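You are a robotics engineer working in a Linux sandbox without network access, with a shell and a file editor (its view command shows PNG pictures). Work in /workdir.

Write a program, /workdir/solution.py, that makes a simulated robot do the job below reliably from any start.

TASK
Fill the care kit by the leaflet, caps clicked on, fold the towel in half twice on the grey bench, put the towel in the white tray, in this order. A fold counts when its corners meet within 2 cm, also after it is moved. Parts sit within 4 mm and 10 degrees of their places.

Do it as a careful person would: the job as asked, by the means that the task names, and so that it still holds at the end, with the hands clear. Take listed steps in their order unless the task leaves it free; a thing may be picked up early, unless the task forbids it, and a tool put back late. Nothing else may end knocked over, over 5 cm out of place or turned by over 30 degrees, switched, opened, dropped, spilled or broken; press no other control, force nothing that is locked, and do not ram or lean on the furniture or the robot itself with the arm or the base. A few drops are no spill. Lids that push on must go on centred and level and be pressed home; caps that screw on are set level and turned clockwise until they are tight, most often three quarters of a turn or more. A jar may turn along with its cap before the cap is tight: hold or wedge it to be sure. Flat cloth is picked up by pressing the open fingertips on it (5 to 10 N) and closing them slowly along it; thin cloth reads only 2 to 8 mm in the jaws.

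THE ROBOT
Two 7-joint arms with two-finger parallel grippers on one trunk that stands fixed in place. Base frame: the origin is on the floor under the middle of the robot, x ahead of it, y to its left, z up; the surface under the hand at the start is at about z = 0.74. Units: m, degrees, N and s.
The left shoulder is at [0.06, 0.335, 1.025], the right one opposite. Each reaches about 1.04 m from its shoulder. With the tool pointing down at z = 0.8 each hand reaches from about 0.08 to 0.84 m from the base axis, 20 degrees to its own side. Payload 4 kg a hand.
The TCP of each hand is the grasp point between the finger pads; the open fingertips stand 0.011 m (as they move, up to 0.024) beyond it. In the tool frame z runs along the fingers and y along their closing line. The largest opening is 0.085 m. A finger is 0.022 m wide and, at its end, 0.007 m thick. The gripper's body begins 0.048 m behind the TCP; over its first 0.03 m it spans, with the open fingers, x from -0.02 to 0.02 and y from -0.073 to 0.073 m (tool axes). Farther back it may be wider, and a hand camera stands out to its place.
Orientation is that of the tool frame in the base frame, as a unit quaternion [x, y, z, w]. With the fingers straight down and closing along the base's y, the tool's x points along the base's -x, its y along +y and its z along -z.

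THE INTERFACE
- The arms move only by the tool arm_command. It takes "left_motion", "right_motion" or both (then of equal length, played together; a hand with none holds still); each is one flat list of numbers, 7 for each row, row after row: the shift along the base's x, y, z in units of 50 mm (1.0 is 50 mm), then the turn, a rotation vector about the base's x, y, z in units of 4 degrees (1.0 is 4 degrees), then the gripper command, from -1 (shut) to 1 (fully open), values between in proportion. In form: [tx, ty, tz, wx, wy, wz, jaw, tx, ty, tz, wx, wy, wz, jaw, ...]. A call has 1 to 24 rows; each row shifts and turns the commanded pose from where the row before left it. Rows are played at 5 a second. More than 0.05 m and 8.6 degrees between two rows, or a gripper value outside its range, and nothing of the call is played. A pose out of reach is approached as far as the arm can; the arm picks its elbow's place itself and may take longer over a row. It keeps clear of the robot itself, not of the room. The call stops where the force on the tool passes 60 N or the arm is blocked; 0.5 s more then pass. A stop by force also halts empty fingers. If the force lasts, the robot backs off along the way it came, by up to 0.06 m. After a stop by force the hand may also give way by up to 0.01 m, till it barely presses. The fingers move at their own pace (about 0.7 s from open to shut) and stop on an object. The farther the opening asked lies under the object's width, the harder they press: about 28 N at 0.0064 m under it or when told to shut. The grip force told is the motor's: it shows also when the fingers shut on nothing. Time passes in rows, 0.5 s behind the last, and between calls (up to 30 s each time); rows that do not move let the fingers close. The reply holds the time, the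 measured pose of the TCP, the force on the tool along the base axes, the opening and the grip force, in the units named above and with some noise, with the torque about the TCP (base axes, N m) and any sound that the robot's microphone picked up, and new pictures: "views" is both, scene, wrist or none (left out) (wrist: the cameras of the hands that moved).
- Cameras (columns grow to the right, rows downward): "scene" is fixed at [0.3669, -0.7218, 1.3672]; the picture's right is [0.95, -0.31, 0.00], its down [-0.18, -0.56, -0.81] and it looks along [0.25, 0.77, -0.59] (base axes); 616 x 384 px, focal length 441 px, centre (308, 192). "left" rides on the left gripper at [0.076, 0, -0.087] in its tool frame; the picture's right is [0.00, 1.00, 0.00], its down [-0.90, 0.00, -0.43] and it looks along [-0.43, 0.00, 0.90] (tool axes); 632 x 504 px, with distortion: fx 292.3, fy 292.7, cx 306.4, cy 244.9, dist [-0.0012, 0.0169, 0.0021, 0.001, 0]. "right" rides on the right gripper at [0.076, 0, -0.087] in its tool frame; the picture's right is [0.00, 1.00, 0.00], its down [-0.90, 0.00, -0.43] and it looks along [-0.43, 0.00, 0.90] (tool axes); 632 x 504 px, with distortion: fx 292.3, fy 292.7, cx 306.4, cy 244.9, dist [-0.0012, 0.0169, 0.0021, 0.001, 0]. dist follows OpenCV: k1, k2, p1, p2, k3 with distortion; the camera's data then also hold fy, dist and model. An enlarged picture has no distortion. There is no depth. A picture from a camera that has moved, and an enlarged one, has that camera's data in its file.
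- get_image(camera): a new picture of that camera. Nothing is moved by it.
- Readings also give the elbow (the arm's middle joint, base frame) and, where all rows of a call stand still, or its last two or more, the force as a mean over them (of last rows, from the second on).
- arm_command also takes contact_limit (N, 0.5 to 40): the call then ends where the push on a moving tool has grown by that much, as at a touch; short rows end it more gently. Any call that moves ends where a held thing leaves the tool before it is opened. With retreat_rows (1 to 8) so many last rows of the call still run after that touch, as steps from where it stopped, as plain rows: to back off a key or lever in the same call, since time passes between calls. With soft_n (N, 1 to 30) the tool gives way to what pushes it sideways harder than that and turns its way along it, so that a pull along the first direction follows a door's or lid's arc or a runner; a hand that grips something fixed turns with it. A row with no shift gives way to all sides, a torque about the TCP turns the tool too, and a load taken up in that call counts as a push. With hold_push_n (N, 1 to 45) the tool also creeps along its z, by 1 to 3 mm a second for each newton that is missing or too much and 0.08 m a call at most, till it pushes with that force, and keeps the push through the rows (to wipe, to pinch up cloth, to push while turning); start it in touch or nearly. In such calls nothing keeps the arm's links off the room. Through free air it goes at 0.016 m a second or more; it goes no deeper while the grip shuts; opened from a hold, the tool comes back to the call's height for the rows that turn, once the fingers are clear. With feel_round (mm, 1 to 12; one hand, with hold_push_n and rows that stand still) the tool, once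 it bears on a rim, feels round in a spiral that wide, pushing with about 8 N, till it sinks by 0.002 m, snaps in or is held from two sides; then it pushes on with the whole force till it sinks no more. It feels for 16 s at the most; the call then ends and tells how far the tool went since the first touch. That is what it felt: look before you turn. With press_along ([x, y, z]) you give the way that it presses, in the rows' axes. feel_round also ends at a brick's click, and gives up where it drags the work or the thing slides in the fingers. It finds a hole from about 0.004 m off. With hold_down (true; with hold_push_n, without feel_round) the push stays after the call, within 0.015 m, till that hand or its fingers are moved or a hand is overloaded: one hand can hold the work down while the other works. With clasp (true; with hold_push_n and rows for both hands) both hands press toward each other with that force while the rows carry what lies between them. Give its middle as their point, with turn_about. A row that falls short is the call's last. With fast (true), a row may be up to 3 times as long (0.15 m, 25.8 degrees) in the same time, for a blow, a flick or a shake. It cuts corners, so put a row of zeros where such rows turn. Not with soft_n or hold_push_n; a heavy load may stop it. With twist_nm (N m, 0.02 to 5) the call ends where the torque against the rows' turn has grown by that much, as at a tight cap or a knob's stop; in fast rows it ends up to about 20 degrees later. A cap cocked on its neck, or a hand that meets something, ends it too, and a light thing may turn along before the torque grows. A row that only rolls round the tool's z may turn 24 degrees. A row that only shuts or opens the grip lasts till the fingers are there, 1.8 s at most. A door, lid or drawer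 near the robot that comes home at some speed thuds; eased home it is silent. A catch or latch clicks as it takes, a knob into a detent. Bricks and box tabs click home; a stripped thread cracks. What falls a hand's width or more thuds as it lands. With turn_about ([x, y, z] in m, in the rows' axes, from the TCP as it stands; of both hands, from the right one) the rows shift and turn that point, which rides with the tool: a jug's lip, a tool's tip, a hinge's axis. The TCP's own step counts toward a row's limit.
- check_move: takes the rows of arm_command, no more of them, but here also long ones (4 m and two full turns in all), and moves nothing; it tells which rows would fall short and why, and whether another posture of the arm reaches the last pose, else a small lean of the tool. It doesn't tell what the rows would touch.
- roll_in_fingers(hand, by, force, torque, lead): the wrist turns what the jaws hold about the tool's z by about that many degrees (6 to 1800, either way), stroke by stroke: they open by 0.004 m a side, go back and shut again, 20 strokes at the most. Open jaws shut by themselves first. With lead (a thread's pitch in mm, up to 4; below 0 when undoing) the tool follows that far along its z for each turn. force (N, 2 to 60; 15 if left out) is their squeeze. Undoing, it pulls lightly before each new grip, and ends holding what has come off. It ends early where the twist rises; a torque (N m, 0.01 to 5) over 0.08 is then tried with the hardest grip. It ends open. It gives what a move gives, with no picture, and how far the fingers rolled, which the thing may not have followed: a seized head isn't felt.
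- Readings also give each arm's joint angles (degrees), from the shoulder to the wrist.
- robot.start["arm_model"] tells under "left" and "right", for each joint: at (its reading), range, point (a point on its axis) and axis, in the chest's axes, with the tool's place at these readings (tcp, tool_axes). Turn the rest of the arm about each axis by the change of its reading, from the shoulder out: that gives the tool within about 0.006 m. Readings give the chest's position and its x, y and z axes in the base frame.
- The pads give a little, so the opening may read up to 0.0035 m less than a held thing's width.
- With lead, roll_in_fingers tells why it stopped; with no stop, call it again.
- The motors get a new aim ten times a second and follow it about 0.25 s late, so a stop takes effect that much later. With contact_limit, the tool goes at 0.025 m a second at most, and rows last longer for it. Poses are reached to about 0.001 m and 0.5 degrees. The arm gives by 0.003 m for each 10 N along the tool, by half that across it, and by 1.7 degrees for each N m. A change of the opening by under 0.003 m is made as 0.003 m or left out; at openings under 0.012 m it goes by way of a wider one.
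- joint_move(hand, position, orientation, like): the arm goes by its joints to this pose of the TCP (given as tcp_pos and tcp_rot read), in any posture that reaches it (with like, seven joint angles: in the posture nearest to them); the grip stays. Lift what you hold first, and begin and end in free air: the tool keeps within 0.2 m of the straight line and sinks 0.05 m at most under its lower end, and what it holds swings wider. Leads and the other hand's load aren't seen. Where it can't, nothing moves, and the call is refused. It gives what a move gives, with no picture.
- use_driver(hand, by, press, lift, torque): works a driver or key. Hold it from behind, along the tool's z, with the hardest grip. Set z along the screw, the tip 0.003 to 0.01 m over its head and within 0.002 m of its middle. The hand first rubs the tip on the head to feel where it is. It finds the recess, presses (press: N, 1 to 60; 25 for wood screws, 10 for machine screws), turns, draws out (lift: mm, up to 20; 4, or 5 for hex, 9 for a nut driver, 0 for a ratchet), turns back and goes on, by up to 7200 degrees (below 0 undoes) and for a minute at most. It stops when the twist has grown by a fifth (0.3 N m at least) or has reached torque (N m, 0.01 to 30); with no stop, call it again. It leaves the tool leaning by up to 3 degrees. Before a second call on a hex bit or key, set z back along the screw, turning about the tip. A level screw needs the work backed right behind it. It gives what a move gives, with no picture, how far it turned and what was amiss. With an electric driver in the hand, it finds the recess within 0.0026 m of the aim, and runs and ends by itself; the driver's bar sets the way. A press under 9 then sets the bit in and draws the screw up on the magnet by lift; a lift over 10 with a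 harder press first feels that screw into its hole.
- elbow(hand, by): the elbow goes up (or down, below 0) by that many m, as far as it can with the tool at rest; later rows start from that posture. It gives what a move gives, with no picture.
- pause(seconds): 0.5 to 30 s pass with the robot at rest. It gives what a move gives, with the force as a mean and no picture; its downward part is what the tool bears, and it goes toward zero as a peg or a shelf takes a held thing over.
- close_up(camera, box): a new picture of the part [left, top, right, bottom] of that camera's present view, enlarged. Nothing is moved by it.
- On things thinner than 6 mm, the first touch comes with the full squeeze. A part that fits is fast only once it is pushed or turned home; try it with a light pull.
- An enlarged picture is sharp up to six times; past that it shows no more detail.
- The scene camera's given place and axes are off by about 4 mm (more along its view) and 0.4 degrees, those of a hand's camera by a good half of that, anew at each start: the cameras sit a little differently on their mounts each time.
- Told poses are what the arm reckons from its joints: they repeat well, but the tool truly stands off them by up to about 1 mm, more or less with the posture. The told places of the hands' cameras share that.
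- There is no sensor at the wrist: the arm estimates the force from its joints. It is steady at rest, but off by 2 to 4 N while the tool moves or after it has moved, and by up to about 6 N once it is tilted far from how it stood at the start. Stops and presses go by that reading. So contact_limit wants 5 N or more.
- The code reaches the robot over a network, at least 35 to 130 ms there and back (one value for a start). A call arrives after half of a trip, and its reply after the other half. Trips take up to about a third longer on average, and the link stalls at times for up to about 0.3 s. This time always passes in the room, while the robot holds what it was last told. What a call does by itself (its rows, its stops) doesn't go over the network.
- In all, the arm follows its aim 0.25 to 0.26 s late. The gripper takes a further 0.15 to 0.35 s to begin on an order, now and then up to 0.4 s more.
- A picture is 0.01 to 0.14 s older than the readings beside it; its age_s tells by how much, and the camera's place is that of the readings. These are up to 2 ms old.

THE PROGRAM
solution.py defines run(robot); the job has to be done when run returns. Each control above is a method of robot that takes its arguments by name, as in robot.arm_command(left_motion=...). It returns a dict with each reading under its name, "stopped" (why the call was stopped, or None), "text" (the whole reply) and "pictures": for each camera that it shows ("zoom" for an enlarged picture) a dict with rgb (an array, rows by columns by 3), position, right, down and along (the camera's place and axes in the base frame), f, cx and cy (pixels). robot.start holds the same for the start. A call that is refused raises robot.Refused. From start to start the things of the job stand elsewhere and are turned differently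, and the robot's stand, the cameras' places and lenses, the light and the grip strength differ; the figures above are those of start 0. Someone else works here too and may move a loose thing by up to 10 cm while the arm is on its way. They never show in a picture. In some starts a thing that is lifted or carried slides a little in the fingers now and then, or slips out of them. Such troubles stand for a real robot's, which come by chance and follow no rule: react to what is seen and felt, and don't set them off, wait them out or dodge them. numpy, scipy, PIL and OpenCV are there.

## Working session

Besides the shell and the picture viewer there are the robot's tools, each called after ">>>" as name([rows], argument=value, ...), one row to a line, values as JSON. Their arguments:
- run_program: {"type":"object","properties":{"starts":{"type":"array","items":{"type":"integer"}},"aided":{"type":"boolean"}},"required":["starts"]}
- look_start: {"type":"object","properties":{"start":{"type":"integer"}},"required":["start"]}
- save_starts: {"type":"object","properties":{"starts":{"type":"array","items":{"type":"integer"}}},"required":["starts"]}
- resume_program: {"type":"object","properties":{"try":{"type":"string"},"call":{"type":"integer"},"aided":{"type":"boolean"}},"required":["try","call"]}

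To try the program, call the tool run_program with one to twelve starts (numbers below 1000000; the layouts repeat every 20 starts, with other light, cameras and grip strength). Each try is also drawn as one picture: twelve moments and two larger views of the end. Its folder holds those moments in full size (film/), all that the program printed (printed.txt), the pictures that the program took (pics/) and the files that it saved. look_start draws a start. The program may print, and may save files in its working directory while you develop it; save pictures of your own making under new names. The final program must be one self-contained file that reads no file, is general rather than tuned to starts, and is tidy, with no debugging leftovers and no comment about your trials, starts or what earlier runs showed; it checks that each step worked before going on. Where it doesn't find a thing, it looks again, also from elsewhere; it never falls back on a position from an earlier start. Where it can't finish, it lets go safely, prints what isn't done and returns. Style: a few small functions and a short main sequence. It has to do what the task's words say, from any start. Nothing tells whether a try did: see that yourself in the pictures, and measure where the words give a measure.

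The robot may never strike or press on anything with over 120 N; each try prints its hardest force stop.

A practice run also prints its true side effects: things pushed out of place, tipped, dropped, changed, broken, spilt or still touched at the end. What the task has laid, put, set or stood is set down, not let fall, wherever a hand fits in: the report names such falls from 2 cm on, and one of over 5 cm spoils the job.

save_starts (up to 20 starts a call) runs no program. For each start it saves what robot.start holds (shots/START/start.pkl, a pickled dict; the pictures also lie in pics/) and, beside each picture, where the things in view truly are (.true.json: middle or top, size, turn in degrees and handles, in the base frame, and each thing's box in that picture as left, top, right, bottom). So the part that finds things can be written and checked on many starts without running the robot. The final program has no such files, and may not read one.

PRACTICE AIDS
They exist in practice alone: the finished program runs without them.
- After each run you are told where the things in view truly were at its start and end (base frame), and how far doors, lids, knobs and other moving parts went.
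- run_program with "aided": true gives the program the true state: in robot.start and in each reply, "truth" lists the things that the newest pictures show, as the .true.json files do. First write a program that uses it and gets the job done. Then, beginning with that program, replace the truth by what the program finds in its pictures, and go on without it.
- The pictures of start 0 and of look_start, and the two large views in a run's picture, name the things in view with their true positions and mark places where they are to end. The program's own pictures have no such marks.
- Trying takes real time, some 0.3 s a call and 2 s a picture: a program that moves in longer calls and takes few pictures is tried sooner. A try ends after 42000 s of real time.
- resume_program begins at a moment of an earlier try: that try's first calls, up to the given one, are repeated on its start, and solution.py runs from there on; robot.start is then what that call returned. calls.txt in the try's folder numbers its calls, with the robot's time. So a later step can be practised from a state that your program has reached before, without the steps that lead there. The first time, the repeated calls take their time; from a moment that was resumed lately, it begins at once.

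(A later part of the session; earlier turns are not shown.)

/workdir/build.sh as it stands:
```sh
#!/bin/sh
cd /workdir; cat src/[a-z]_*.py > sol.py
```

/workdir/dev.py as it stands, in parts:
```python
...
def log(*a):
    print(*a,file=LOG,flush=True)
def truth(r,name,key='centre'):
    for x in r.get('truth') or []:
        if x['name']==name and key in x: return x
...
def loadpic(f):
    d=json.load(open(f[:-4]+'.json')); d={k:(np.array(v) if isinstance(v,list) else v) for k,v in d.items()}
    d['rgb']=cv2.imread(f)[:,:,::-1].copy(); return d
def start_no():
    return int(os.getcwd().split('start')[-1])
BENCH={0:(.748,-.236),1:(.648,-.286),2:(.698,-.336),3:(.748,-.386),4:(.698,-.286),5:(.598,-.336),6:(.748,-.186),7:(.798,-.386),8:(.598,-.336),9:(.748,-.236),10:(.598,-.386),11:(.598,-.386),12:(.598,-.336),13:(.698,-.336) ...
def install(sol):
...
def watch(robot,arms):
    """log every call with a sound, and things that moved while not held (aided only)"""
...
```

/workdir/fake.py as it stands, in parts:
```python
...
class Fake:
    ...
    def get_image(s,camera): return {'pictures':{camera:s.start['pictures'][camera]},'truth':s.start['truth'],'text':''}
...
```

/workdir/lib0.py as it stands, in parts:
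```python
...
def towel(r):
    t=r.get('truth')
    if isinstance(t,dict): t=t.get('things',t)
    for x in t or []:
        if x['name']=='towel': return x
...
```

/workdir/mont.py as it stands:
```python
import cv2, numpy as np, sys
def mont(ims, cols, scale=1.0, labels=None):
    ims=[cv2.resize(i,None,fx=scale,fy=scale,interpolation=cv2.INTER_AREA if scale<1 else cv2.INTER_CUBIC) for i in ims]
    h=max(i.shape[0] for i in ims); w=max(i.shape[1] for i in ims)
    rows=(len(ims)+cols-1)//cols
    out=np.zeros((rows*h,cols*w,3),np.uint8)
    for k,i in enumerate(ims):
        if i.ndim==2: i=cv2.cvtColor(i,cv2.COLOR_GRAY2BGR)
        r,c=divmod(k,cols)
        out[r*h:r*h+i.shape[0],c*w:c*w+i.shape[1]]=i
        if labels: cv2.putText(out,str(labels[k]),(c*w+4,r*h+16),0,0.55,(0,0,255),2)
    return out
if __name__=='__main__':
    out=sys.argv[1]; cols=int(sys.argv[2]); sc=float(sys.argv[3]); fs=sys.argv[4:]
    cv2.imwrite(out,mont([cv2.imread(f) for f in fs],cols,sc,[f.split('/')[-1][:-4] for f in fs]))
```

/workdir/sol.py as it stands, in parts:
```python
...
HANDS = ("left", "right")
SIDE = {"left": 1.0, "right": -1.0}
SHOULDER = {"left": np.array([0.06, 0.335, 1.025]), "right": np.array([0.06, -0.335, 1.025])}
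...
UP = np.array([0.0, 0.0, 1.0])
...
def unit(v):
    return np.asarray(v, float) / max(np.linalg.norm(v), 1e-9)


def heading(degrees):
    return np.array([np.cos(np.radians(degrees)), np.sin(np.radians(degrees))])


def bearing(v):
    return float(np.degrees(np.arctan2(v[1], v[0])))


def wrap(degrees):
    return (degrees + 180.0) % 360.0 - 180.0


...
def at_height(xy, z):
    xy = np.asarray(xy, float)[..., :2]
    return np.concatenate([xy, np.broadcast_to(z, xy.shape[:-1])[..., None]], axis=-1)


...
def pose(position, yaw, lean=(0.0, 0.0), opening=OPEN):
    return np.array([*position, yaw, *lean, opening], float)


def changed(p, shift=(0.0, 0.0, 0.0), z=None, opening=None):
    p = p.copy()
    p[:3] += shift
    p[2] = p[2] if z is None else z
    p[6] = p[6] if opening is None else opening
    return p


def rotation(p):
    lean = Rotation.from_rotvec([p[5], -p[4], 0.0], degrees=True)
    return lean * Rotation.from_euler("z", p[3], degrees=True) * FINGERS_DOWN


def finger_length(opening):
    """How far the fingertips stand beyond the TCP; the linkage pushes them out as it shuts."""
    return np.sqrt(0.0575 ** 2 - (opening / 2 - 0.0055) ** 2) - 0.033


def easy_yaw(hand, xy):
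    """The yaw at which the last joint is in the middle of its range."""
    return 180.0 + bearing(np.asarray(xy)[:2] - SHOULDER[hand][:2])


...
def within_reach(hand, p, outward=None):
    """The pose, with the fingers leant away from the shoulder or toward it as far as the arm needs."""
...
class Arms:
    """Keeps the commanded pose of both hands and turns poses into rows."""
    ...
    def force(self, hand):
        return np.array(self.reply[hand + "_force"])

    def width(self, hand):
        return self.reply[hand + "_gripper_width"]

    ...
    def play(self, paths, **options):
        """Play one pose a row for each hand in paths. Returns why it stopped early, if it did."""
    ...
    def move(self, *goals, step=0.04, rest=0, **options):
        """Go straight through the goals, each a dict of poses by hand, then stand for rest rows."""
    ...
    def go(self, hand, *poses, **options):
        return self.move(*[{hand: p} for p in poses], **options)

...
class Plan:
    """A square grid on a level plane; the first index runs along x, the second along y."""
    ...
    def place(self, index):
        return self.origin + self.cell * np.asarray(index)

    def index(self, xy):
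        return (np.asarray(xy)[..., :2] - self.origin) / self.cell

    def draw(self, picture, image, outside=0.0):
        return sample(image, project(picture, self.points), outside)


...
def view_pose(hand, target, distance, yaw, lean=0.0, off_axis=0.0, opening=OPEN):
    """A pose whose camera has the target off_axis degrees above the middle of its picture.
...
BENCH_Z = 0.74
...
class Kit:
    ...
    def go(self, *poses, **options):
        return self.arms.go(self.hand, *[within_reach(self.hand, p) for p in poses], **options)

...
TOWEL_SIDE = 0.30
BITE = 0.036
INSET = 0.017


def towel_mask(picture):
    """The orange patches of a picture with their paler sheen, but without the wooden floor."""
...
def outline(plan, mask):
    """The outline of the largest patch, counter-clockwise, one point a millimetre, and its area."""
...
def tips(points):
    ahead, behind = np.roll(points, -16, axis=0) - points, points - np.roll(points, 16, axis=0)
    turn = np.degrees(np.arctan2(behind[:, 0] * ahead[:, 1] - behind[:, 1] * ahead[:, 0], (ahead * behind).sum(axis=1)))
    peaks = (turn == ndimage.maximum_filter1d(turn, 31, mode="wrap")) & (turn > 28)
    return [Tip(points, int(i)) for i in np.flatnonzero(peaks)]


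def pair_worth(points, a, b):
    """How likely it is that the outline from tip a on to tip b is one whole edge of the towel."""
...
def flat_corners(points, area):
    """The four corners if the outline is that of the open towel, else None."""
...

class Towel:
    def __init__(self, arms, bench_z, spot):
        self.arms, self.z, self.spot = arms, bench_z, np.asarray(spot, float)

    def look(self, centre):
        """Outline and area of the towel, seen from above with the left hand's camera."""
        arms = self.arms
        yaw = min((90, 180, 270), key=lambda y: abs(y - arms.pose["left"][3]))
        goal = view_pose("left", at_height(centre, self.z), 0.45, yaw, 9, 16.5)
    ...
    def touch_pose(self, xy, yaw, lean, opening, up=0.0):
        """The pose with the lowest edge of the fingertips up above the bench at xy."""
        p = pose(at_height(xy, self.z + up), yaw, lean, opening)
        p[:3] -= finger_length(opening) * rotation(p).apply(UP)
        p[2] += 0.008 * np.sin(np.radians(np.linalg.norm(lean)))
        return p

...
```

```bash
cd /workdir && cp src/c_towel.py old_c_towel1.py && python3 - <<'E'
s=open('src/c_towel.py').read()
s=s[:s.index("class Towel:")]
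s=s.replace("INSET = 0.017\n","INSET = 0.017\nPLY = 0.0024\n")
s+='''def touch_pose(xy, up, yaw, lean, opening):
    """The pose with the lowest edge of the fingertips up above the bench at xy."""
    p = pose(at_height(xy, BENCH_Z + up), yaw, lean, opening)
    return changed(p, 0.008 * np.sin(np.radians(np.linalg.norm(lean))) * UP - finger_length(opening) * rotation(p).apply(UP))


class Hold:
    """One or both hands on a line of the towel. The line's angle is the bearing from the right hand to the left."""

    def __init__(self, hands, centre, angle, span, end_centre, end_angle):
        self.hands, self.span = hands, span
        self.turn, self.room = {}, 0.155
        for hand in hands:
            ends = [(a, easy_yaw(hand, self.point(hand, c, a))) for c, a in ((centre, angle), (end_centre, end_angle))]
            twist = {turn: max(abs(a + turn - easy) for a, easy in ends) for turn in range(-360, 541, 180)}
            outward = [turn for turn in twist if (turn % 360 == 180) == (hand == "left") and twist[turn] < 140]
            self.turn[hand] = min(outward or twist, key=twist.get)
            self.room = self.room if outward else 0.22

    def point(self, hand, centre, angle):
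        return centre + SIDE[hand] * self.span / 2 * heading(angle)

    def poses(self, centre, angle, up, opening=0.0):
        """The hands lean apart as they need room, and as the arms' reach needs; open fingertips stay level."""
        apart = np.clip((self.room - self.span) * 160, 0, 18) * (len(self.hands) - 1)
        poses = {}
        for hand in self.hands:
            xy, yaw, axis = self.point(hand, centre, angle), angle + self.turn[hand], heading(angle)
            away = unit(xy - SHOULDER[hand][:2])
            p = touch_pose(xy, up, yaw, -SIDE[hand] * apart * axis, opening)
            p = within_reach(hand, p, axis * np.sign(axis @ away) if opening else away)
            poses[hand] = touch_pose(xy, up, yaw, p[4:6], opening)
        return poses


class Towel:
    def __init__(self, arms, spot):
        self.arms, self.spot = arms, np.asarray(spot, float)

    def note(self, tag):
        pass

    def look(self, centre):
        """Outline and area of the towel, seen from above with the left hand's camera."""
        arms = self.arms
        yaw = min((180, 270), key=lambda y: abs(y - arms.pose["left"][3]))
        goal = within_reach("left", view_pose("left", at_height(centre, BENCH_Z), 0.45, yaw, 9, 16.5))
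        aside = pose([min(max(centre[0], 0.4), 0.5), min(centre[1] - 0.38, -0.25), BENCH_Z + 0.28], 225)
        arms.move({"left": goal, "right": aside}, step=0.05, rest=1, views="wrist")
        picture = arms.reply["pictures"]["left"]
        plan = Plan(centre, 0.35, 0.001, BENCH_Z + 0.002)
        return outline(plan, plan.draw(picture, towel_mask(picture)))

    def pinch(self, hold, centre, angle, layers, bite=BITE):
        """Press the open fingertips on the cloth and close them along it."""
        arms = self.arms
        poses = hold.poses(centre, angle, layers * PLY - 0.004, bite)
        spread = {h: 0.03 * SIDE[h] * at_height(heading(angle), 0.0) * (len(poses) - 1) for h in poses}
        arms.move({h: within_reach(h, changed(p, 0.18 * UP + spread[h])) for h, p in poses.items()},
                  {h: changed(p, 0.07 * UP) for h, p in poses.items()}, step=0.05, rest=2)
        free = {h: arms.force(h)[2] for h in poses}
        arms.move({h: changed(p, 0.012 * UP) for h, p in poses.items()}, poses, step=0.02, rest=2)
        self.note("down")
        for h, p in poses.items():
            p[2] += np.clip((arms.force(h)[2] - free[h] - 8) * 0.0003, -0.003, 0.006)
        paths = {h: [changed(p, (finger_length(bite * k / 4) - finger_length(bite)) * UP, opening=bite * k / 4) for k in (3, 2, 1, 0, 0)]
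                 for h, p in poses.items()}
        for path in paths.values():
            for p in path[::2]:
                p[3] += 1.0
        arms.play(paths)
        self.note("shut")

    def glide(self, *goals, speed=0.025):
        """Move through the goals with a gentle start and stop, so that the towel does not swing."""
        hands = list(goals[0])
        nodes = np.array([[self.arms.pose[h] for h in hands]] + [[goal[h] for h in hands] for goal in goals])
        spans = np.abs(np.diff(nodes, axis=0))
        cost = np.maximum(np.linalg.norm(spans[..., :3], axis=-1) / speed,
                          (spans[..., 3] + np.linalg.norm(spans[..., 4:6], axis=-1)) / 8).max(axis=1)
        run = np.r_[0, np.cumsum(cost + 1e-6)]
        pace = np.convolve(np.ones(int(np.ceil(run[-1]))), np.ones(4) / 4)
        reached = np.cumsum(pace) / pace.sum() * run[-1]
        return self.arms.play({h: [np.array([np.interp(r, run, column) for column in nodes[:, k].T]) for r in reached]
                               for k, h in enumerate(hands)})

    def lay(self, hold, end, angle, onward, length, layers, drag=0.04):
        """Lay the hanging towel out behind the hands while they go onward and down to end, then let go."""
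        arms = self.arms
        low = layers * PLY + 0.003
        self.glide(hold.poses(end - onward * (length + drag), angle, length + 0.03),
                   hold.poses(end - onward * 0.03, angle, 0.03 + low), hold.poses(end, angle, low), speed=0.02)
        self.note("laid")
        hands = hold.hands
        arms.move({h: changed(arms.pose[h], opening=0.04) for h in hands}, rest=1)
        self.note("open")
        if self.iron:
            arms.move({h: changed(arms.pose[h], at_height(onward * 0.045, 0.0)) for h in hands}, step=0.012)
            self.note("ironed")
        arms.move({h: changed(arms.pose[h], at_height(onward * 0.01, 0.03)) for h in hands},
                  {h: within_reach(h, changed(arms.pose[h], 0.1 * UP)) for h in hands}, step=0.025)

    def lay_out(self, a, b):
        """Lift the towel by two points of its outline, pull it taut between them and lay it out."""
        arms = self.arms
        angle = (bearing(b - a) + 20) % 180 - 20
        onward = np.array([np.sign(heading(angle) @ (b - a)), 0.0])
        end = self.spot + onward * 0.133
        start = end - onward * 0.305
        hold = Hold(HANDS, (a + b) / 2, angle, np.linalg.norm(b - a), self.spot, 90)
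        self.pinch(hold, (a + b) / 2, angle, 1)
        hold.span -= 0.01
        self.glide({h: changed(p, 0.05 * UP) for h, p in arms.pose.items()}, hold.poses(start, 90, 0.32), speed=0.04)
        self.note("lifted")
        if min(arms.width(h) for h in HANDS) > 0.001:
            hold.span = 0.36
            arms.move(hold.poses(start, 90, 0.32), step=0.005, contact_limit=5)
            ends = [p[:3] + finger_length(0.0) * rotation(p).apply(UP) for p in arms.pose.values()]
            hold.span = np.linalg.norm(ends[0] - ends[1]) - 0.004
            print("span", round(hold.span, 3))
        self.lay(hold, end, 90, onward, 0.265, 1)

    def spread(self, centre):
        for _ in range(4):
            points, area = self.look(centre)
            self.note(f"look area {area:.4f}")
            found = tips(points)
            print([(t.place.round(3).tolist(), round(t.angle), round(float(t.quality), 2)) for t in found if t.quality > 0.01])
            corners = flat_corners(points, area)
            if corners is not None:
                return corners
            a, b = max(((a, b) for a in found for b in found if a is not b),
                       key=lambda ab: pair_worth(points, *ab) * (0.6 + 0.4 * abs(unit(ab[0].place - ab[1].place)[1])))
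            self.lay_out(a.place + 1.414 * INSET * a.inward, b.place + 1.414 * INSET * b.inward)
            centre = self.spot
        return None

    def fold(self, a, b, end, end_angle, onward, layers):
        """Pinch the fold line from a (right hand) to b (left hand), lift it and lay the doubled towel down."""
        angle = end_angle + wrap(bearing(b - a) - end_angle)
        hold = Hold(HANDS, (a + b) / 2, angle, np.linalg.norm(b - a) - 2 * INSET, end, end_angle)
        self.pinch(hold, (a + b) / 2, angle, layers, self.bite)
        length = (TOWEL_SIDE - self.bite) / 2
        hold.span -= 0.002
        self.glide(hold.poses((a + b) / 2, angle, length + 0.03), speed=0.02)
        self.note("hung")
        self.lay(hold, end, end_angle, onward, length, 2 * layers)
'''
open('src/c_towel.py','w').write(s)
E
./build.sh; cat > solution.py <<'E'
import sys; sys.path.insert(0,'/workdir')
import sol, dev
from sol import *
dev.install(sol)
def quad(tw,centre,tag):
    pts,area=tw.look(centre); tw.note(tag+f' area {area:.4f}')
    best=sorted(sorted(tips(pts),key=lambda t:-t.quality)[:4],key=lambda t:t.index)
    dev.log([(t.place.round(3).tolist(), round(t.angle), round(float(t.quality), 2)) for t in best])
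    box=cv2.boxPoints(cv2.minAreaRect((pts*1000).astype(np.float32)))/1000
    return box.astype(float)
def mids(c,axis):
    m=(c+np.roll(c,1,axis=0))/2; k=np.argsort(m[:,axis]); return m[k[0]],m[k[-1]]
def run(robot):
    arms=Arms(robot); s=dev.start_no(); dev.watch(robot,arms)
    bx,by=dev.BENCH[s%20]
    tw=Towel(arms,[bx-0.396+0.19,by+0.6425-0.19])
    tw.iron,tw.bite={1:(True,.036),4:(False,.036),8:(True,.028),15:(False,.028),18:(True,.036),2:(True,.044)}[s%20]
    c=tw.spread(dev.truth(robot.start,'towel')['centre'][:2])
    if c is None: c=quad(tw,tw.spot,'notflat')
    mid=np.array([np.clip(0.48,tw.spot[0]-0.03,tw.spot[0]+0.06),tw.spot[1]])
    tw.fold(*mids(c,1),mid+[0.057,0],90,np.array([1.,0]),1)
    c=quad(tw,mid,'fold1')
    tw.fold(*mids(c,0),mid+[0,-0.08],0,np.array([0,-1.]),2)
    c=quad(tw,mid,'fold2')
    e=mids(c,1)[0]; inward=unit(c.mean(axis=0)-e); ang=wrap(bearing(inward)-90)
    hold=Hold(['right'],e,ang,0.,e,ang)
    tw.pinch(hold,e+inward*0.02,ang,4,0.044)
    tw.glide(hold.poses(e+inward*0.12,ang,0.17),speed=0.02); tw.note('carried')
    robot.get_image(camera='left'); robot.get_image(camera='scene')
    tw.lay(hold,mid+[0,-0.1],0,np.array([0,-1.]),0.13,4,0.02)
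    quad(tw,mid,'end')
E
python3 fake.py 1 2>&1 | tail -3 | cut -c1-300
```

```text
      [[596, 22, 2], [560, 118, 1], [413, 60, 2], [461, -16, 1]] 0.29 0.838
[([0.418, -0.031], 98, 0.36), ([0.631, 0.039], 83, 0.28), ([0.579, 0.147], 81, 0.26), ([0.387, 0.047], 103, 0.59)]
calls 74 t 179.20000000000005
```

>>> run_program(starts=[1,4,8,15,18,2], aided=true)

```text
start 1: the program ran to its end; ended at 182 s after 75 calls; force stops 0; side effects: none; picture: runs/018_start1/film.png
truly, at the start (base frame, m): white tray middle [0.536, -0.372, 0.751], turned 1.0 degrees; lens mist bottle middle [0.596, -0.367, 0.781], turned 1.0 degrees; black dust blower middle [0.482, -0.37, 0.79], turned 1.0 degrees; anti-fog dropper middle [0.477, -0.431, 0.774], turned 1.0 degrees; seal grease pot middle [0.537, -0.43, 0.761], turned 1.0 degrees; purple lens brush middle [0.597, -0.429, 0.773], turned 1.0 degrees; yellow swab tube middle [0.543, -0.368, 0.775], turned 1.0 degrees; blue mist cap middle [0.471, -0.487, 0.756], turned 0.0 degrees; green dropper cap middle [0.605, -0.485, 0.754], turned 0.0 degrees; orange grease lid middle [0.518, -0.486, 0.749], turned 0.0 degrees; purple brush cap middle [0.565, -0.486, 0.757], turned 0.0 degrees; towel middle [0.494, 0.056, 0.768], its own corners [[0.596, 0.022, 0.742], [0.56, 0.118, 0.741], [0.413, 0.06, 0.742], [0.461, -0.016, 0.741]], 29% lying open; grey bench top [0.648, -0.286, 0.74], turned 90.0 degrees; white tray top [0.536, -0.427, 0.744], turned 1.0 degrees; care kit leaflet middle [0.771, -0.203, 0.873], turned -91.0 degrees
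truly, at the end (base frame, m): white tray middle [0.536, -0.372, 0.751], turned 1.0 degrees; lens mist bottle middle [0.596, -0.367, 0.781], turned 1.0 degrees; black dust blower middle [0.482, -0.37, 0.79], turned 1.0 degrees; anti-fog dropper middle [0.477, -0.431, 0.774], turned 1.0 degrees; seal grease pot middle [0.537, -0.43, 0.761], turned 1.0 degrees; purple lens brush middle [0.597, -0.429, 0.773], turned 1.0 degrees; yellow swab tube middle [0.543, -0.368, 0.775], turned 1.0 degrees; blue mist cap middle [0.471, -0.487, 0.756], turned 0.0 degrees; green dropper cap middle [0.605, -0.485, 0.754], turned 0.0 degrees; orange grease lid middle [0.518, -0.486, 0.749], turned 0.0 degrees; purple brush cap middle [0.565, -0.486, 0.757], turned 0.0 degrees; towel middle [0.449, 0.135, 0.75], its own corners [[0.423, 0.302, 0.746], [0.385, 0.177, 0.744], [0.365, 0.165, 0.747], [0.428, 0.005, 0.746]], 36% lying open; grey bench top [0.648, -0.286, 0.74], turned 90.0 degrees; white tray top [0.536, -0.427, 0.744], turned 1.0 degrees; care kit leaflet middle [0.771, -0.203, 0.873], turned -91.0 degrees

start 4: the program crashed; ended at 164 s after 61 calls; force stops 0; side effects: none; picture: runs/018_start4/film.png
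truly, at the start (base frame, m): white tray middle [0.471, -0.333, 0.751], turned -21.0 degrees; lens mist bottle middle [0.529, -0.351, 0.781], turned -21.0 degrees; black dust blower middle [0.421, -0.312, 0.79], turned -21.0 degrees; anti-fog dropper middle [0.394, -0.365, 0.774], turned -21.0 degrees; seal grease pot middle [0.45, -0.387, 0.761], turned -21.0 degrees; purple lens brush middle [0.506, -0.409, 0.773], turned -21.0 degrees; yellow swab tube middle [0.479, -0.332, 0.775], turned -21.0 degrees; blue mist cap middle [0.369, -0.415, 0.756], turned -21.0 degrees; green dropper cap middle [0.494, -0.464, 0.754], turned -21.0 degrees; orange grease lid middle [0.412, -0.432, 0.749], turned -21.0 degrees; purple brush cap middle [0.456, -0.449, 0.757], turned -21.0 degrees; towel middle [0.496, 0.055, 0.766], its own corners [[0.594, 0.018, 0.742], [0.575, 0.106, 0.741], [0.416, 0.062, 0.742], [0.464, -0.017, 0.741]], 29% lying open; grey bench top [0.698, -0.286, 0.74], turned 90.0 degrees; white tray top [0.451, -0.384, 0.744], turned -21.0 degrees
truly, at the end (base frame, m): white tray middle [0.471, -0.333, 0.751], turned -21.0 degrees; lens mist bottle middle [0.529, -0.351, 0.781], turned -21.0 degrees; black dust blower middle [0.421, -0.312, 0.79], turned -21.0 degrees; anti-fog dropper middle [0.394, -0.365, 0.774], turned -21.0 degrees; seal grease pot middle [0.45, -0.387, 0.761], turned -21.0 degrees; purple lens brush middle [0.506, -0.409, 0.773], turned -21.0 degrees; yellow swab tube middle [0.479, -0.332, 0.775], turned -21.0 degrees; blue mist cap middle [0.369, -0.415, 0.756], turned -21.0 degrees; green dropper cap middle [0.494, -0.464, 0.754], turned -21.0 degrees; orange grease lid middle [0.412, -0.432, 0.749], turned -21.0 degrees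; purple brush cap middle [0.456, -0.449, 0.757], turned -21.0 degrees; towel middle [0.51, 0.156, 0.751], its own corners [[0.532, 0.272, 0.745], [0.423, 0.212, 0.741], [0.422, 0.199, 0.741], [0.5, 0.146, 0.741]], 32% lying open; grey bench top [0.698, -0.286, 0.74], turned 90.0 degrees; care kit leaflet middle [0.824, -0.148, 0.873], turned -85.0 degrees
Traceback (most recent call last):
  File "solution.py", line 27, in run
    tw.pinch(hold,e+inward*0.02,ang,4,0.044)
    ~~~~~~~~^^^^^^^^^^^^^^^^^^^^^^^^^^^^^^^^
  File "/workdir/sol.py", line 955, in pinch
    arms.play(paths)
    ~~~~~~~~~^^^^^^^
  File "/workdir/dev.py", line 25, in p
    why=play(self,paths,**o)
  File "/workdir/sol.py", line 140, in play
    self.reply = self.robot.arm_command(**motions, **options)
                 ~~~~~~~~~~~~~~~~~~~~~~^^^^^^^^^^^^^^^^^^^^^^
  File "/workdir/dev.py", line 35, in arm_command
    r=cmd(**k)
Refused: row 1 steps farther than a row can; nothing moved

start 8: the program crashed; ended at 180 s after 69 calls; force stops 0; side effects: none; picture: runs/018_start8/film.png
truly, at the start (base frame, m): white tray middle [0.346, -0.428, 0.751], turned -10.0 degrees; lens mist bottle middle [0.406, -0.434, 0.781], turned -10.0 degrees; black dust blower middle [0.293, -0.417, 0.79], turned -10.0 degrees; anti-fog dropper middle [0.277, -0.475, 0.774], turned -10.0 degrees; seal grease pot middle [0.336, -0.485, 0.761], turned -10.0 degrees; purple lens brush middle [0.395, -0.495, 0.773], turned -10.0 degrees; yellow swab tube middle [0.353, -0.425, 0.775], turned -10.0 degrees; blue mist cap middle [0.261, -0.529, 0.756], turned -10.0 degrees; green dropper cap middle [0.393, -0.552, 0.754], turned -10.0 degrees; orange grease lid middle [0.308, -0.537,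 0.749], turned -10.0 degrees; purple brush cap middle [0.354, -0.545, 0.757], turned -10.0 degrees; towel middle [0.402, 0.022, 0.769], its own corners [[0.505, -0.005, 0.744], [0.477, 0.084, 0.741], [0.321, 0.021, 0.742], [0.375, -0.054, 0.741]], 29% lying open; grey bench top [0.598, -0.336, 0.74], turned 90.0 degrees; white tray top [0.336, -0.482, 0.744], turned -10.0 degrees; care kit leaflet middle [0.722, -0.206, 0.873], turned -85.0 degrees
truly, at the end (base frame, m): white tray middle [0.346, -0.428, 0.751], turned -10.0 degrees; lens mist bottle middle [0.406, -0.434, 0.781], turned -10.0 degrees; black dust blower middle [0.293, -0.417, 0.79], turned -10.0 degrees; anti-fog dropper middle [0.277, -0.475, 0.774], turned -10.0 degrees; seal grease pot middle [0.336, -0.485, 0.761], turned -10.0 degrees; purple lens brush middle [0.395, -0.495, 0.773], turned -10.0 degrees; yellow swab tube middle [0.353, -0.425, 0.775], turned -10.0 degrees; blue mist cap middle [0.261, -0.529, 0.756], turned -10.0 degrees; green dropper cap middle [0.393, -0.552, 0.754], turned -10.0 degrees; orange grease lid middle [0.308, -0.537, 0.749], turned -10.0 degrees; purple brush cap middle [0.354, -0.545, 0.757], turned -10.0 degrees; towel middle [0.366, 0.106, 0.756], its own corners [[0.473, 0.203, 0.741], [0.303, 0.16, 0.749], [0.281, 0.159, 0.758], [0.446, 0.044, 0.741]], 32% lying open; grey bench top [0.598, -0.336, 0.74], turned 90.0 degrees; white tray top [0.336, -0.482, 0.744], turned -10.0 degrees; care kit leaflet middle [0.722, -0.206, 0.873], turned -85.0 degrees
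Traceback (most recent call last):
  File "solution.py", line 27, in run
    tw.pinch(hold,e+inward*0.02,ang,4,0.044)
    ~~~~~~~~^^^^^^^^^^^^^^^^^^^^^^^^^^^^^^^^
  File "/workdir/sol.py", line 955, in pinch
    arms.play(paths)
    ~~~~~~~~~^^^^^^^
  File "/workdir/dev.py", line 25, in p
    why=play(self,paths,**o)
  File "/workdir/sol.py", line 140, in play
    self.reply = self.robot.arm_command(**motions, **options)
                 ~~~~~~~~~~~~~~~~~~~~~~^^^^^^^^^^^^^^^^^^^^^^
  File "/workdir/dev.py", line 35, in arm_command
    r=cmd(**k)
Refused: row 1 steps farther than a row can; nothing moved

start 15: the program crashed; ended at 169 s after 61 calls; force stops 0; side effects: none; picture: runs/018_start15/film.png
truly, at the start (base frame, m): white tray middle [0.511, -0.341, 0.751], turned -175.0 degrees; lens mist bottle middle [0.452, -0.35, 0.781], turned -175.0 degrees; black dust blower middle [0.565, -0.338, 0.79], turned -175.0 degrees; anti-fog dropper middle [0.566, -0.278, 0.774], turned -175.0 degrees; seal grease pot middle [0.506, -0.283, 0.761], turned -175.0 degrees; purple lens brush middle [0.447, -0.288, 0.773], turned -175.0 degrees; yellow swab tube middle [0.504, -0.345, 0.775], turned -175.0 degrees; blue mist cap middle [0.568, -0.222, 0.756], turned -175.0 degrees; green dropper cap middle [0.434, -0.233, 0.754], turned -175.0 degrees; orange grease lid middle [0.521, -0.226, 0.749], turned -175.0 degrees; purple brush cap middle [0.474, -0.229, 0.757], turned -175.0 degrees; towel middle [0.483, 0.056, 0.769], its own corners [[0.567, -0.013, 0.741], [0.558, 0.096, 0.741], [0.41, 0.082, 0.742], [0.431, 0.009, 0.741]], 29% lying open; grey bench top [0.648, -0.336, 0.74], turned 90.0 degrees; white tray top [0.507, -0.286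, 0.744], turned -175.0 degrees; care kit leaflet middle [0.773, -0.239, 0.873], turned -85.0 degrees
truly, at the end (base frame, m): white tray middle [0.511, -0.341, 0.751], turned -175.0 degrees; lens mist bottle middle [0.452, -0.35, 0.781], turned -175.0 degrees; black dust blower middle [0.565, -0.338, 0.79], turned -175.0 degrees; anti-fog dropper middle [0.566, -0.278, 0.774], turned -175.0 degrees; seal grease pot middle [0.506, -0.283, 0.761], turned -175.0 degrees; purple lens brush middle [0.447, -0.288, 0.773], turned -175.0 degrees; yellow swab tube middle [0.504, -0.345, 0.775], turned -175.0 degrees; blue mist cap middle [0.568, -0.222, 0.756], turned -175.0 degrees; green dropper cap middle [0.434, -0.233, 0.754], turned -175.0 degrees; orange grease lid middle [0.521, -0.226, 0.749], turned -175.0 degrees; purple brush cap middle [0.474, -0.229, 0.757], turned -175.0 degrees; towel middle [0.543, 0.12, 0.753], its own corners [[0.558, 0.224, 0.748], [0.522, 0.214, 0.753], [0.464, 0.126, 0.741], [0.527, 0.127, 0.741]], 25% lying open; grey bench top [0.648, -0.336, 0.74], turned 90.0 degrees; white tray top [0.507, -0.286, 0.744], turned -175.0 degrees; care kit leaflet middle [0.773, -0.239, 0.873], turned -85.0 degrees
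Traceback (most recent call last):
  File "solution.py", line 27, in run
    tw.pinch(hold,e+inward*0.02,ang,4,0.044)
    ~~~~~~~~^^^^^^^^^^^^^^^^^^^^^^^^^^^^^^^^
  File "/workdir/sol.py", line 955, in pinch
    arms.play(paths)
    ~~~~~~~~~^^^^^^^
  File "/workdir/dev.py", line 25, in p
    why=play(self,paths,**o)
  File "/workdir/sol.py", line 140, in play
    self.reply = self.robot.arm_command(**motions, **options)
                 ~~~~~~~~~~~~~~~~~~~~~~^^^^^^^^^^^^^^^^^^^^^^
  File "/workdir/dev.py", line 35, in arm_command
    r=cmd(**k)
Refused: row 1 steps farther than a row can; nothing moved

start 18: the program ran to its end; ended at 186 s after 75 calls; force stops 0; side effects: none; picture: runs/018_start18/film.png
truly, at the start (base frame, m): white tray middle [0.531, -0.253, 0.751], turned -8.0 degrees; lens mist bottle middle [0.591, -0.258, 0.781], turned -8.0 degrees; black dust blower middle [0.478, -0.243, 0.79], turned -8.0 degrees; anti-fog dropper middle [0.463, -0.301, 0.774], turned -8.0 degrees; seal grease pot middle [0.523, -0.31, 0.761], turned -8.0 degrees; purple lens brush middle [0.582, -0.319, 0.773], turned -8.0 degrees; yellow swab tube middle [0.539, -0.25, 0.775], turned -8.0 degrees; blue mist cap middle [0.449, -0.356, 0.756], turned -8.0 degrees; green dropper cap middle [0.582, -0.376, 0.754], turned -8.0 degrees; orange grease lid middle [0.495, -0.363, 0.749], turned -8.0 degrees; purple brush cap middle [0.542, -0.37, 0.757], turned -8.0 degrees; towel middle [0.437, 0.196, 0.77], its own corners [[0.532, 0.142, 0.745], [0.509, 0.238, 0.741], [0.358, 0.21, 0.742], [0.391, 0.128, 0.741]], 29% lying open; grey bench top [0.648, -0.186, 0.74], turned 90.0 degrees; white tray top [0.523, -0.307, 0.744], turned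 -8.0 degrees; care kit leaflet middle [0.773, -0.064, 0.873], turned -88.0 degrees; teal t-shirt middle [0.658, -0.706, 0.772], its own corners (two of the hem, then the upper outer ends) [[0.643, -0.62, 0.742], [0.661, -0.697, 0.741], [0.559, -0.754, 0.741], [0.732, -0.649, 0.741]], the middle of its top edge [0.63, -0.796, 0.742], 21% lying open
truly, at the end (base frame, m): white tray middle [0.531, -0.253, 0.751], turned -8.0 degrees; lens mist bottle middle [0.591, -0.258, 0.781], turned -8.0 degrees; black dust blower middle [0.478, -0.243, 0.79], turned -8.0 degrees; anti-fog dropper middle [0.463, -0.301, 0.774], turned -8.0 degrees; seal grease pot middle [0.523, -0.31, 0.761], turned -8.0 degrees; purple lens brush middle [0.582, -0.319, 0.773], turned -8.0 degrees; yellow swab tube middle [0.539, -0.25, 0.775], turned -8.0 degrees; blue mist cap middle [0.449, -0.356, 0.756], turned -8.0 degrees; green dropper cap middle [0.582, -0.376, 0.754], turned -8.0 degrees; orange grease lid middle [0.495, -0.363, 0.749], turned -8.0 degrees; purple brush cap middle [0.542, -0.37, 0.757], turned -8.0 degrees; towel middle [0.529, 0.235, 0.772], its own corners [[0.642, 0.314, 0.741], [0.462, 0.276, 0.749], [0.46, 0.291, 0.742], [0.572, 0.219, 0.752]], 24% lying open; grey bench top [0.648, -0.186, 0.74], turned 90.0 degrees; white tray top [0.523, -0.307, 0.744], turned -8.0 degrees; care kit leaflet middle [0.773, -0.064, 0.873], turned -88.0 degrees

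start 2: the program ran to its end; ended at 183 s after 75 calls; force stops 0; side effects: none; picture: runs/018_start2/film.png
truly, at the start (base frame, m): white tray middle [0.555, -0.325, 0.751], turned 172.0 degrees; lens mist bottle middle [0.495, -0.321, 0.781], turned 172.0 degrees; black dust blower middle [0.608, -0.335, 0.79], turned 172.0 degrees; anti-fog dropper middle [0.622, -0.276, 0.774], turned 172.0 degrees; seal grease pot middle [0.563, -0.268, 0.761], turned 172.0 degrees; purple lens brush middle [0.503, -0.26, 0.773], turned 172.0 degrees; yellow swab tube middle [0.547, -0.328, 0.775], turned 172.0 degrees; blue mist cap middle [0.635, -0.221, 0.756], turned 172.0 degrees; green dropper cap middle [0.503, -0.203, 0.754], turned 172.0 degrees; orange grease lid middle [0.589, -0.215, 0.749], turned 172.0 degrees; purple brush cap middle [0.542, -0.209, 0.757], turned 172.0 degrees; towel middle [0.534, 0.06, 0.769], its own corners [[0.62, -0.006, 0.744], [0.615, 0.103, 0.741], [0.46, 0.092, 0.742], [0.479, 0.002, 0.741]], 28% lying open; grey bench top [0.698, -0.336, 0.74], turned 90.0 degrees; white tray top [0.562, -0.271, 0.744], turned 172.0 degrees; care kit leaflet middle [0.823, -0.236, 0.873], turned -90.0 degrees
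truly, at the end (base frame, m): white tray middle [0.555, -0.325, 0.751], turned 172.0 degrees; lens mist bottle middle [0.495, -0.321, 0.781], turned 172.0 degrees; black dust blower middle [0.608, -0.335, 0.79], turned 172.0 degrees; anti-fog dropper middle [0.622, -0.276, 0.774], turned 172.0 degrees; seal grease pot middle [0.563, -0.268, 0.761], turned 172.0 degrees; purple lens brush middle [0.503, -0.26, 0.773], turned 172.0 degrees; yellow swab tube middle [0.547, -0.328, 0.775], turned 172.0 degrees; blue mist cap middle [0.635, -0.221, 0.756], turned 172.0 degrees; green dropper cap middle [0.503, -0.203, 0.754], turned 172.0 degrees; orange grease lid middle [0.589, -0.215, 0.749], turned 172.0 degrees; purple brush cap middle [0.542, -0.209, 0.757], turned 172.0 degrees; towel middle [0.529, 0.09, 0.749], its own corners [[0.405, 0.146, 0.741], [0.434, 0.083, 0.744], [0.615, 0.173, 0.741], [0.603, 0.191, 0.749]], 35% lying open; grey bench top [0.698, -0.336, 0.74], turned 90.0 degrees; white tray top [0.562, -0.271, 0.744], turned 172.0 degrees; care kit leaflet middle [0.823, -0.236, 0.873], turned -90.0 degrees
```

```bash
cd /workdir && cat > tl.py <<'E'
import sys,re
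# compact towel log: python3 tl.py RUN [regex of tags]
run=sys.argv[1]; pat=re.compile(sys.argv[2] if len(sys.argv)>2 else '.')
L=open(f'runs/{run}/log.txt').read().split('\n')
for i,l in enumerate(L):
    if l.startswith('      [[') or l.startswith("!! ['t"): continue
    if not pat.search(l.split(' t')[0] if ' real' in l else l): continue
    if ' real' in l:
        tag=l.split(' t')[0].strip(); t=re.search(r' t([\d.]+) ',l).group(1)
        hs=re.findall(r'\|(\w) (\[[^]]*\]) F\[[^,]*,[^,]*, ([^]]*)\] w([\d.]+)',l)
        o=' '.join(f"{h}({','.join(str(round(float(v)*1000-(740 if k==2 else 0))) for k,v in enumerate(p[1:-1].split(',')))}) F{float(f):.0f} w{w}" for h,p,f,w in hs) if not re.search('look|area|iron|open',tag) else ''
        c=L[i+1].strip().replace(', ',',') if L[i+1].startswith('      [[') else ''
        print(tag,t,o,c)
    else: print(l[:170].replace(', ',','))
E
python3 tl.py 018_start1
cat > v1.py <<'E'
from sol import *
from dev import *
from mont import mont
run=sys.argv[1]; n=int(sys.argv[2]); skip=int(sys.argv[3]); ims=[];lab=[]
for s in map(int,sys.argv[4:]):
    fs=sorted(glob.glob(f'runs/{run}_start{s}/pics/*_left.png')); bx,by=BENCH[s%20]; row=[]
    for f in fs[1:]:
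        p=loadpic(f)
        if p['position'][2]<1.1 or (row and np.linalg.norm(p['position']-last)<1e-3 and int(f.split('/')[-1][:3])-k<2): continue
        last=p['position']; k=int(f.split('/')[-1][:3])
        plan=Plan([bx-0.2,by+0.45],0.2,0.001,0.742); row.append((plan.draw(p,p['rgb'][:,:,::-1].copy()),f'{s}:{k}'))
    row=row[skip:][:n] if skip>=0 else row[-n:]
    row+=[(np.zeros((401,401,3),np.uint8),'')]*(n-len(row)); ims+=[r[0] for r in row]; lab+=[r[1] for r in row]
cv2.imwrite('viz/a.png',mont(ims,n,min(1,1500/401/n),lab))
E
python3 v1.py 018 7 -1 1 4 8 15 18 2
```

```text
look area 0.0233 6.8  [[596,22,2],[560,118,1],[413,60,2],[461,-16,1]] 0.29 0.838
[([0.413,-0.032],94,0.38),([0.593,-0.004],124,0.04),([0.627,0.033],77,0.48),([0.558,0.15],64,0.09),([0.441,0.13],94,0.52),([0.383,0.045],110,0.35)]
down 11.7 l(606,30,24) F5 w36.4 r(417,-9,25) F5 w36.7 [[574,29,1],[560,118,1],[411,60,2],[462,-15,1]] 0.29 0.829
shut 13.8 l(606,30,26) F8 w6.5 r(417,-8,26) F6 w4.1 [[570,30,1],[560,117,1],[408,58,2],[471,-26,1]] 0.28 0.824
lifted 17.8 l(270,259,345) F0 w3.6 r(269,74,346) F-1 w3.6 [[277,226,313],[260,221,75],[248,45,174],[312,72,295]] 0.14 1.078
span 0.256
laid 26.8 l(576,295,32) F4 w3.6 r(577,38,29) F1 w3.6 [[564,266,1],[336,223,10],[441,-39,4],[522,82,1]] 0.73 0.762
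open 29.2  [[557,248,1],[337,226,10],[437,-43,3],[514,81,1]] 0.74 0.768
ironed 30.6  [[569,262,3],[353,225,10],[461,-49,4],[528,73,1]] 0.77 0.765
look area 0.0661 34.7  [[570,261,3],[354,224,10],[463,-49,4],[529,73,1]] 0.76 0.764
[([0.462,-0.053],89,0.98),([0.615,-0.002],112,0.24),([0.619,0.274],110,0.09),([0.577,0.299],130,0.02),([0.351,0.223],92,0.95)]
down 41.1 l(374,212,24) F14 w36.4 r(473,-31,24) F6 w37.2 [[570,261,3],[352,223,4],[464,-48,5],[529,73,1]] 0.76 0.764
shut 43.4 l(375,212,26) F12 w4.8 r(473,-30,26) F6 w2.4 [[566,262,1],[366,227,3],[477,-41,7],[525,72,1]] 0.74 0.762
lifted 46.8 l(614,293,342) F1 w2.4 r(612,37,345) F0 w2.4 [[603,308,52],[614,310,319],[614,28,325],[601,39,63]] 0.13 1.076
span 0.267
laid 54.8 l(309,301,30) F0 w2.4 r(308,32,30) F-1 w2.4 [[547,268,1],[308,319,7],[308,21,11],[573,37,1]] 0.91 0.763
open 56.4  [[548,268,1],[287,315,3],[290,21,14],[573,37,1]] 0.96 0.763
!! fell short {'left': [0.264,0.3,0.77,270.0,-0.99,0.139,0.04],'right': [0.264,0.033,0.77,90.0,0.0,0.0,0.04]}
ironed 57.3  [[548,268,1],[287,315,3],[288,20,10],[573,37,1]] 0.96 0.763
look area 0.0827 63.4  [[548,268,1],[287,315,3],[288,20,10],[573,37,1]] 0.96 0.763
[([0.291,0.019],99,0.68),([0.575,0.034],88,0.96),([0.574,0.284],110,0.29),([0.29,0.317],84,0.7)]
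down 68.9 l(306,294,25) F10 w36.7 r(306,38,24) F7 w36.4 [[548,268,1],[287,315,4],[289,20,9],[573,37,1]] 0.96 0.763
shut 71.0 l(306,294,27) F10 w2.7 r(307,39,26) F9 w6.0 [[547,281,1],[305,312,1],[309,23,12],[561,37,1]] 0.88 0.761
lifted 74.6 l(615,292,345) F0 w2.7 r(610,38,345) F-1 w2.4 [[583,300,63],[614,306,316],[611,21,327],[612,36,55]] 0.12 1.073
span 0.271
laid 82.5 l(309,302,30) F1 w2.7 r(309,32,29) F2 w2.4 [[563,270,1],[308,309,1],[308,13,13],[568,25,1]] 0.92 0.761
open 84.1  [[563,270,1],[289,309,1],[288,13,8],[568,25,1]] 0.96 0.761
!! fell short {'left': [0.264,0.302,0.77,270.0,-0.991,0.132,0.04],'right': [0.264,0.031,0.77,270.0,0.0,0.0,0.04]}
ironed 85.4  [[563,270,1],[289,309,1],[280,15,6],[568,25,1]] 0.97 0.761
look area 0.0827 89.3  [[563,270,1],[289,309,1],[281,15,8],[568,25,1]] 0.97 0.761
[([0.282,0.013],84,0.87),([0.568,0.022],91,0.95),([0.574,0.287],107,0.45),([0.293,0.31],84,0.77)]
down 94.2 l(307,289,25) F7 w36.4 r(297,32,24) F5 w36.4 [[563,270,1],[289,309,1],[281,15,7],[568,25,1]] 0.97 0.761
shut 96.2 l(308,288,26) F10 w2.4 r(298,32,26) F6 w2.7 [[558,285,1],[307,308,1],[297,15,7],[546,19,1]] 0.88 0.757
lifted 100.0 l(613,292,344) F-0 w2.4 r(610,39,345) F-0 w2.7 [[576,277,54],[613,309,316],[612,25,326],[583,36,86]] 0.14 1.077
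span 0.264
laid 107.8 l(310,299,31) F1 w2.4 r(310,33,28) F-0 w2.7 [[580,304,1],[309,317,4],[310,17,11],[561,11,1]] 0.88 0.76
open 109.4  [[580,304,1],[300,313,1],[290,16,2],[561,11,1]] 0.92 0.756
!! fell short {'left': [0.264,0.299,0.77,270.0,-0.989,0.145,0.04],'right': [0.264,0.034,0.77,270.0,0.0,0.0,0.04]}
ironed 110.6  [[579,304,1],[300,313,1],[289,17,1],[560,11,1]] 0.93 0.756
notflat area 0.0802 114.7  [[579,304,1],[299,313,1],[290,16,1],[560,11,1]] 0.93 0.756
[([0.279,0.015],79,0.69),([0.56,0.006],87,0.94),([0.58,0.3],77,0.62),([0.295,0.309],81,0.8)]
down 121.5 l(438,290,25) F9 w36.4 r(422,17,25) F4 w36.0 [[579,304,1],[293,313,1],[291,16,1],[560,11,1]] 0.93 0.756
shut 123.2 l(438,290,26) F9 w1.5 r(421,19,28) F6 w1.5 [[565,308,1],[301,307,1],[321,8,1],[536,12,1]] 0.83 0.755
hung 126.2 l(437,290,186) F-1 w1.5 r(421,18,187) F1 w1.5 [[412,311,30],[418,299,39],[419,2,27],[424,23,34]] 0.12 0.911
laid 130.6 l(538,302,32) F1 w1.5 r(536,31,33) F-0 w1.5 [[413,326,6],[398,309,1],[405,9,6],[428,29,3]] 0.53 0.757
open 132.1  [[412,325,5],[399,309,1],[406,9,7],[428,29,3]] 0.52 0.763
ironed 133.5  [[411,323,5],[397,304,1],[417,5,7],[432,26,5]] 0.53 0.758
fold1 area 0.0454 139.3  [[411,323,5],[397,304,1],[417,5,7],[432,27,5]] 0.53 0.758
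[([0.419,0.0],88,0.91),([0.566,0.015],71,0.16),([0.543,0.309],93,0.96),([0.418,0.32],117,0.03)]
down 146.3 l(541,169,26) F5 w36.0 r(410,160,25) F1 w36.4 [[412,322,5],[398,304,1],[417,5,7],[432,27,5]] 0.53 0.758
shut 148.4 l(542,169,26) F7 w0.0 r(411,160,27) F3 w2.4 [[435,317,3],[402,291,1],[408,23,7],[436,30,4]] 0.5 0.762
hung 151.4 l(540,170,186) F-2 w0.0 r(411,159,188) F0 w2.4 [[429,320,6],[404,167,30],[378,182,36],[429,29,7]] 0.3 0.915
laid 155.9 l(545,86,36) F2 w0.0 r(415,86,38) F-0 w2.4 [[428,320,5],[393,213,3],[370,200,7],[429,28,7]] 0.34 0.781
open 157.7  [[428,320,5],[393,214,4],[371,202,8],[429,28,7]] 0.34 0.782
ironed 159.1  [[425,317,5],[388,201,4],[368,188,6],[432,22,7]] 0.34 0.78
fold2 area 0.0291 164.8  [[420,310,5],[383,184,4],[363,171,6],[436,16,7]] 0.35 0.779
[([0.465,0.018],108,0.04),([0.464,0.304],122,0.08),([0.416,0.311],74,0.51),([0.364,0.167],112,0.06)]
down 169.7 l(419,167,350) F-1 w85.2 r(481,45,28) F0 w44.4 [[420,310,5],[383,184,4],[363,171,6],[437,16,9]] 0.35 0.779
shut 171.3 l(419,167,350) F-1 w85.2 r(481,45,29) F1 w2.4 [[423,302,6],[385,177,4],[365,164,7],[437,24,27]] 0.33 0.78
!! fell short {'right': [0.449,0.139,0.934,198.453,0.0,0.0,0.0]}
carried 174.8 l(419,167,350) F-0 w85.2 r(471,74,80) F-2 w2.4 [[423,302,6],[385,178,3],[365,166,8],[421,61,73]] 0.31 0.817
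!! fell short {'right': [0.48,0.066,0.777,180.0,0.0,0.0,0.0]}
laid 175.9 l(419,167,350) F-0 w85.2 r(471,77,82) F-1 w2.4 [[423,302,6],[385,178,3],[365,166,8],[420,66,73]] 0.31 0.819
open 177.5  [[423,302,6],[385,177,4],[365,165,7],[428,5,6]] 0.36 0.781
ironed 178.9  [[423,302,6],[385,177,4],[365,165,7],[428,5,6]] 0.36 0.781
end area 0.0302 182.4  [[423,302,6],[385,177,4],[365,165,7],[428,5,6]] 0.36 0.781
[([0.426,0.001],89,0.18),([0.467,0.001],118,0.09),([0.469,0.295],119,0.11),([0.419,0.302],76,0.57)]
```

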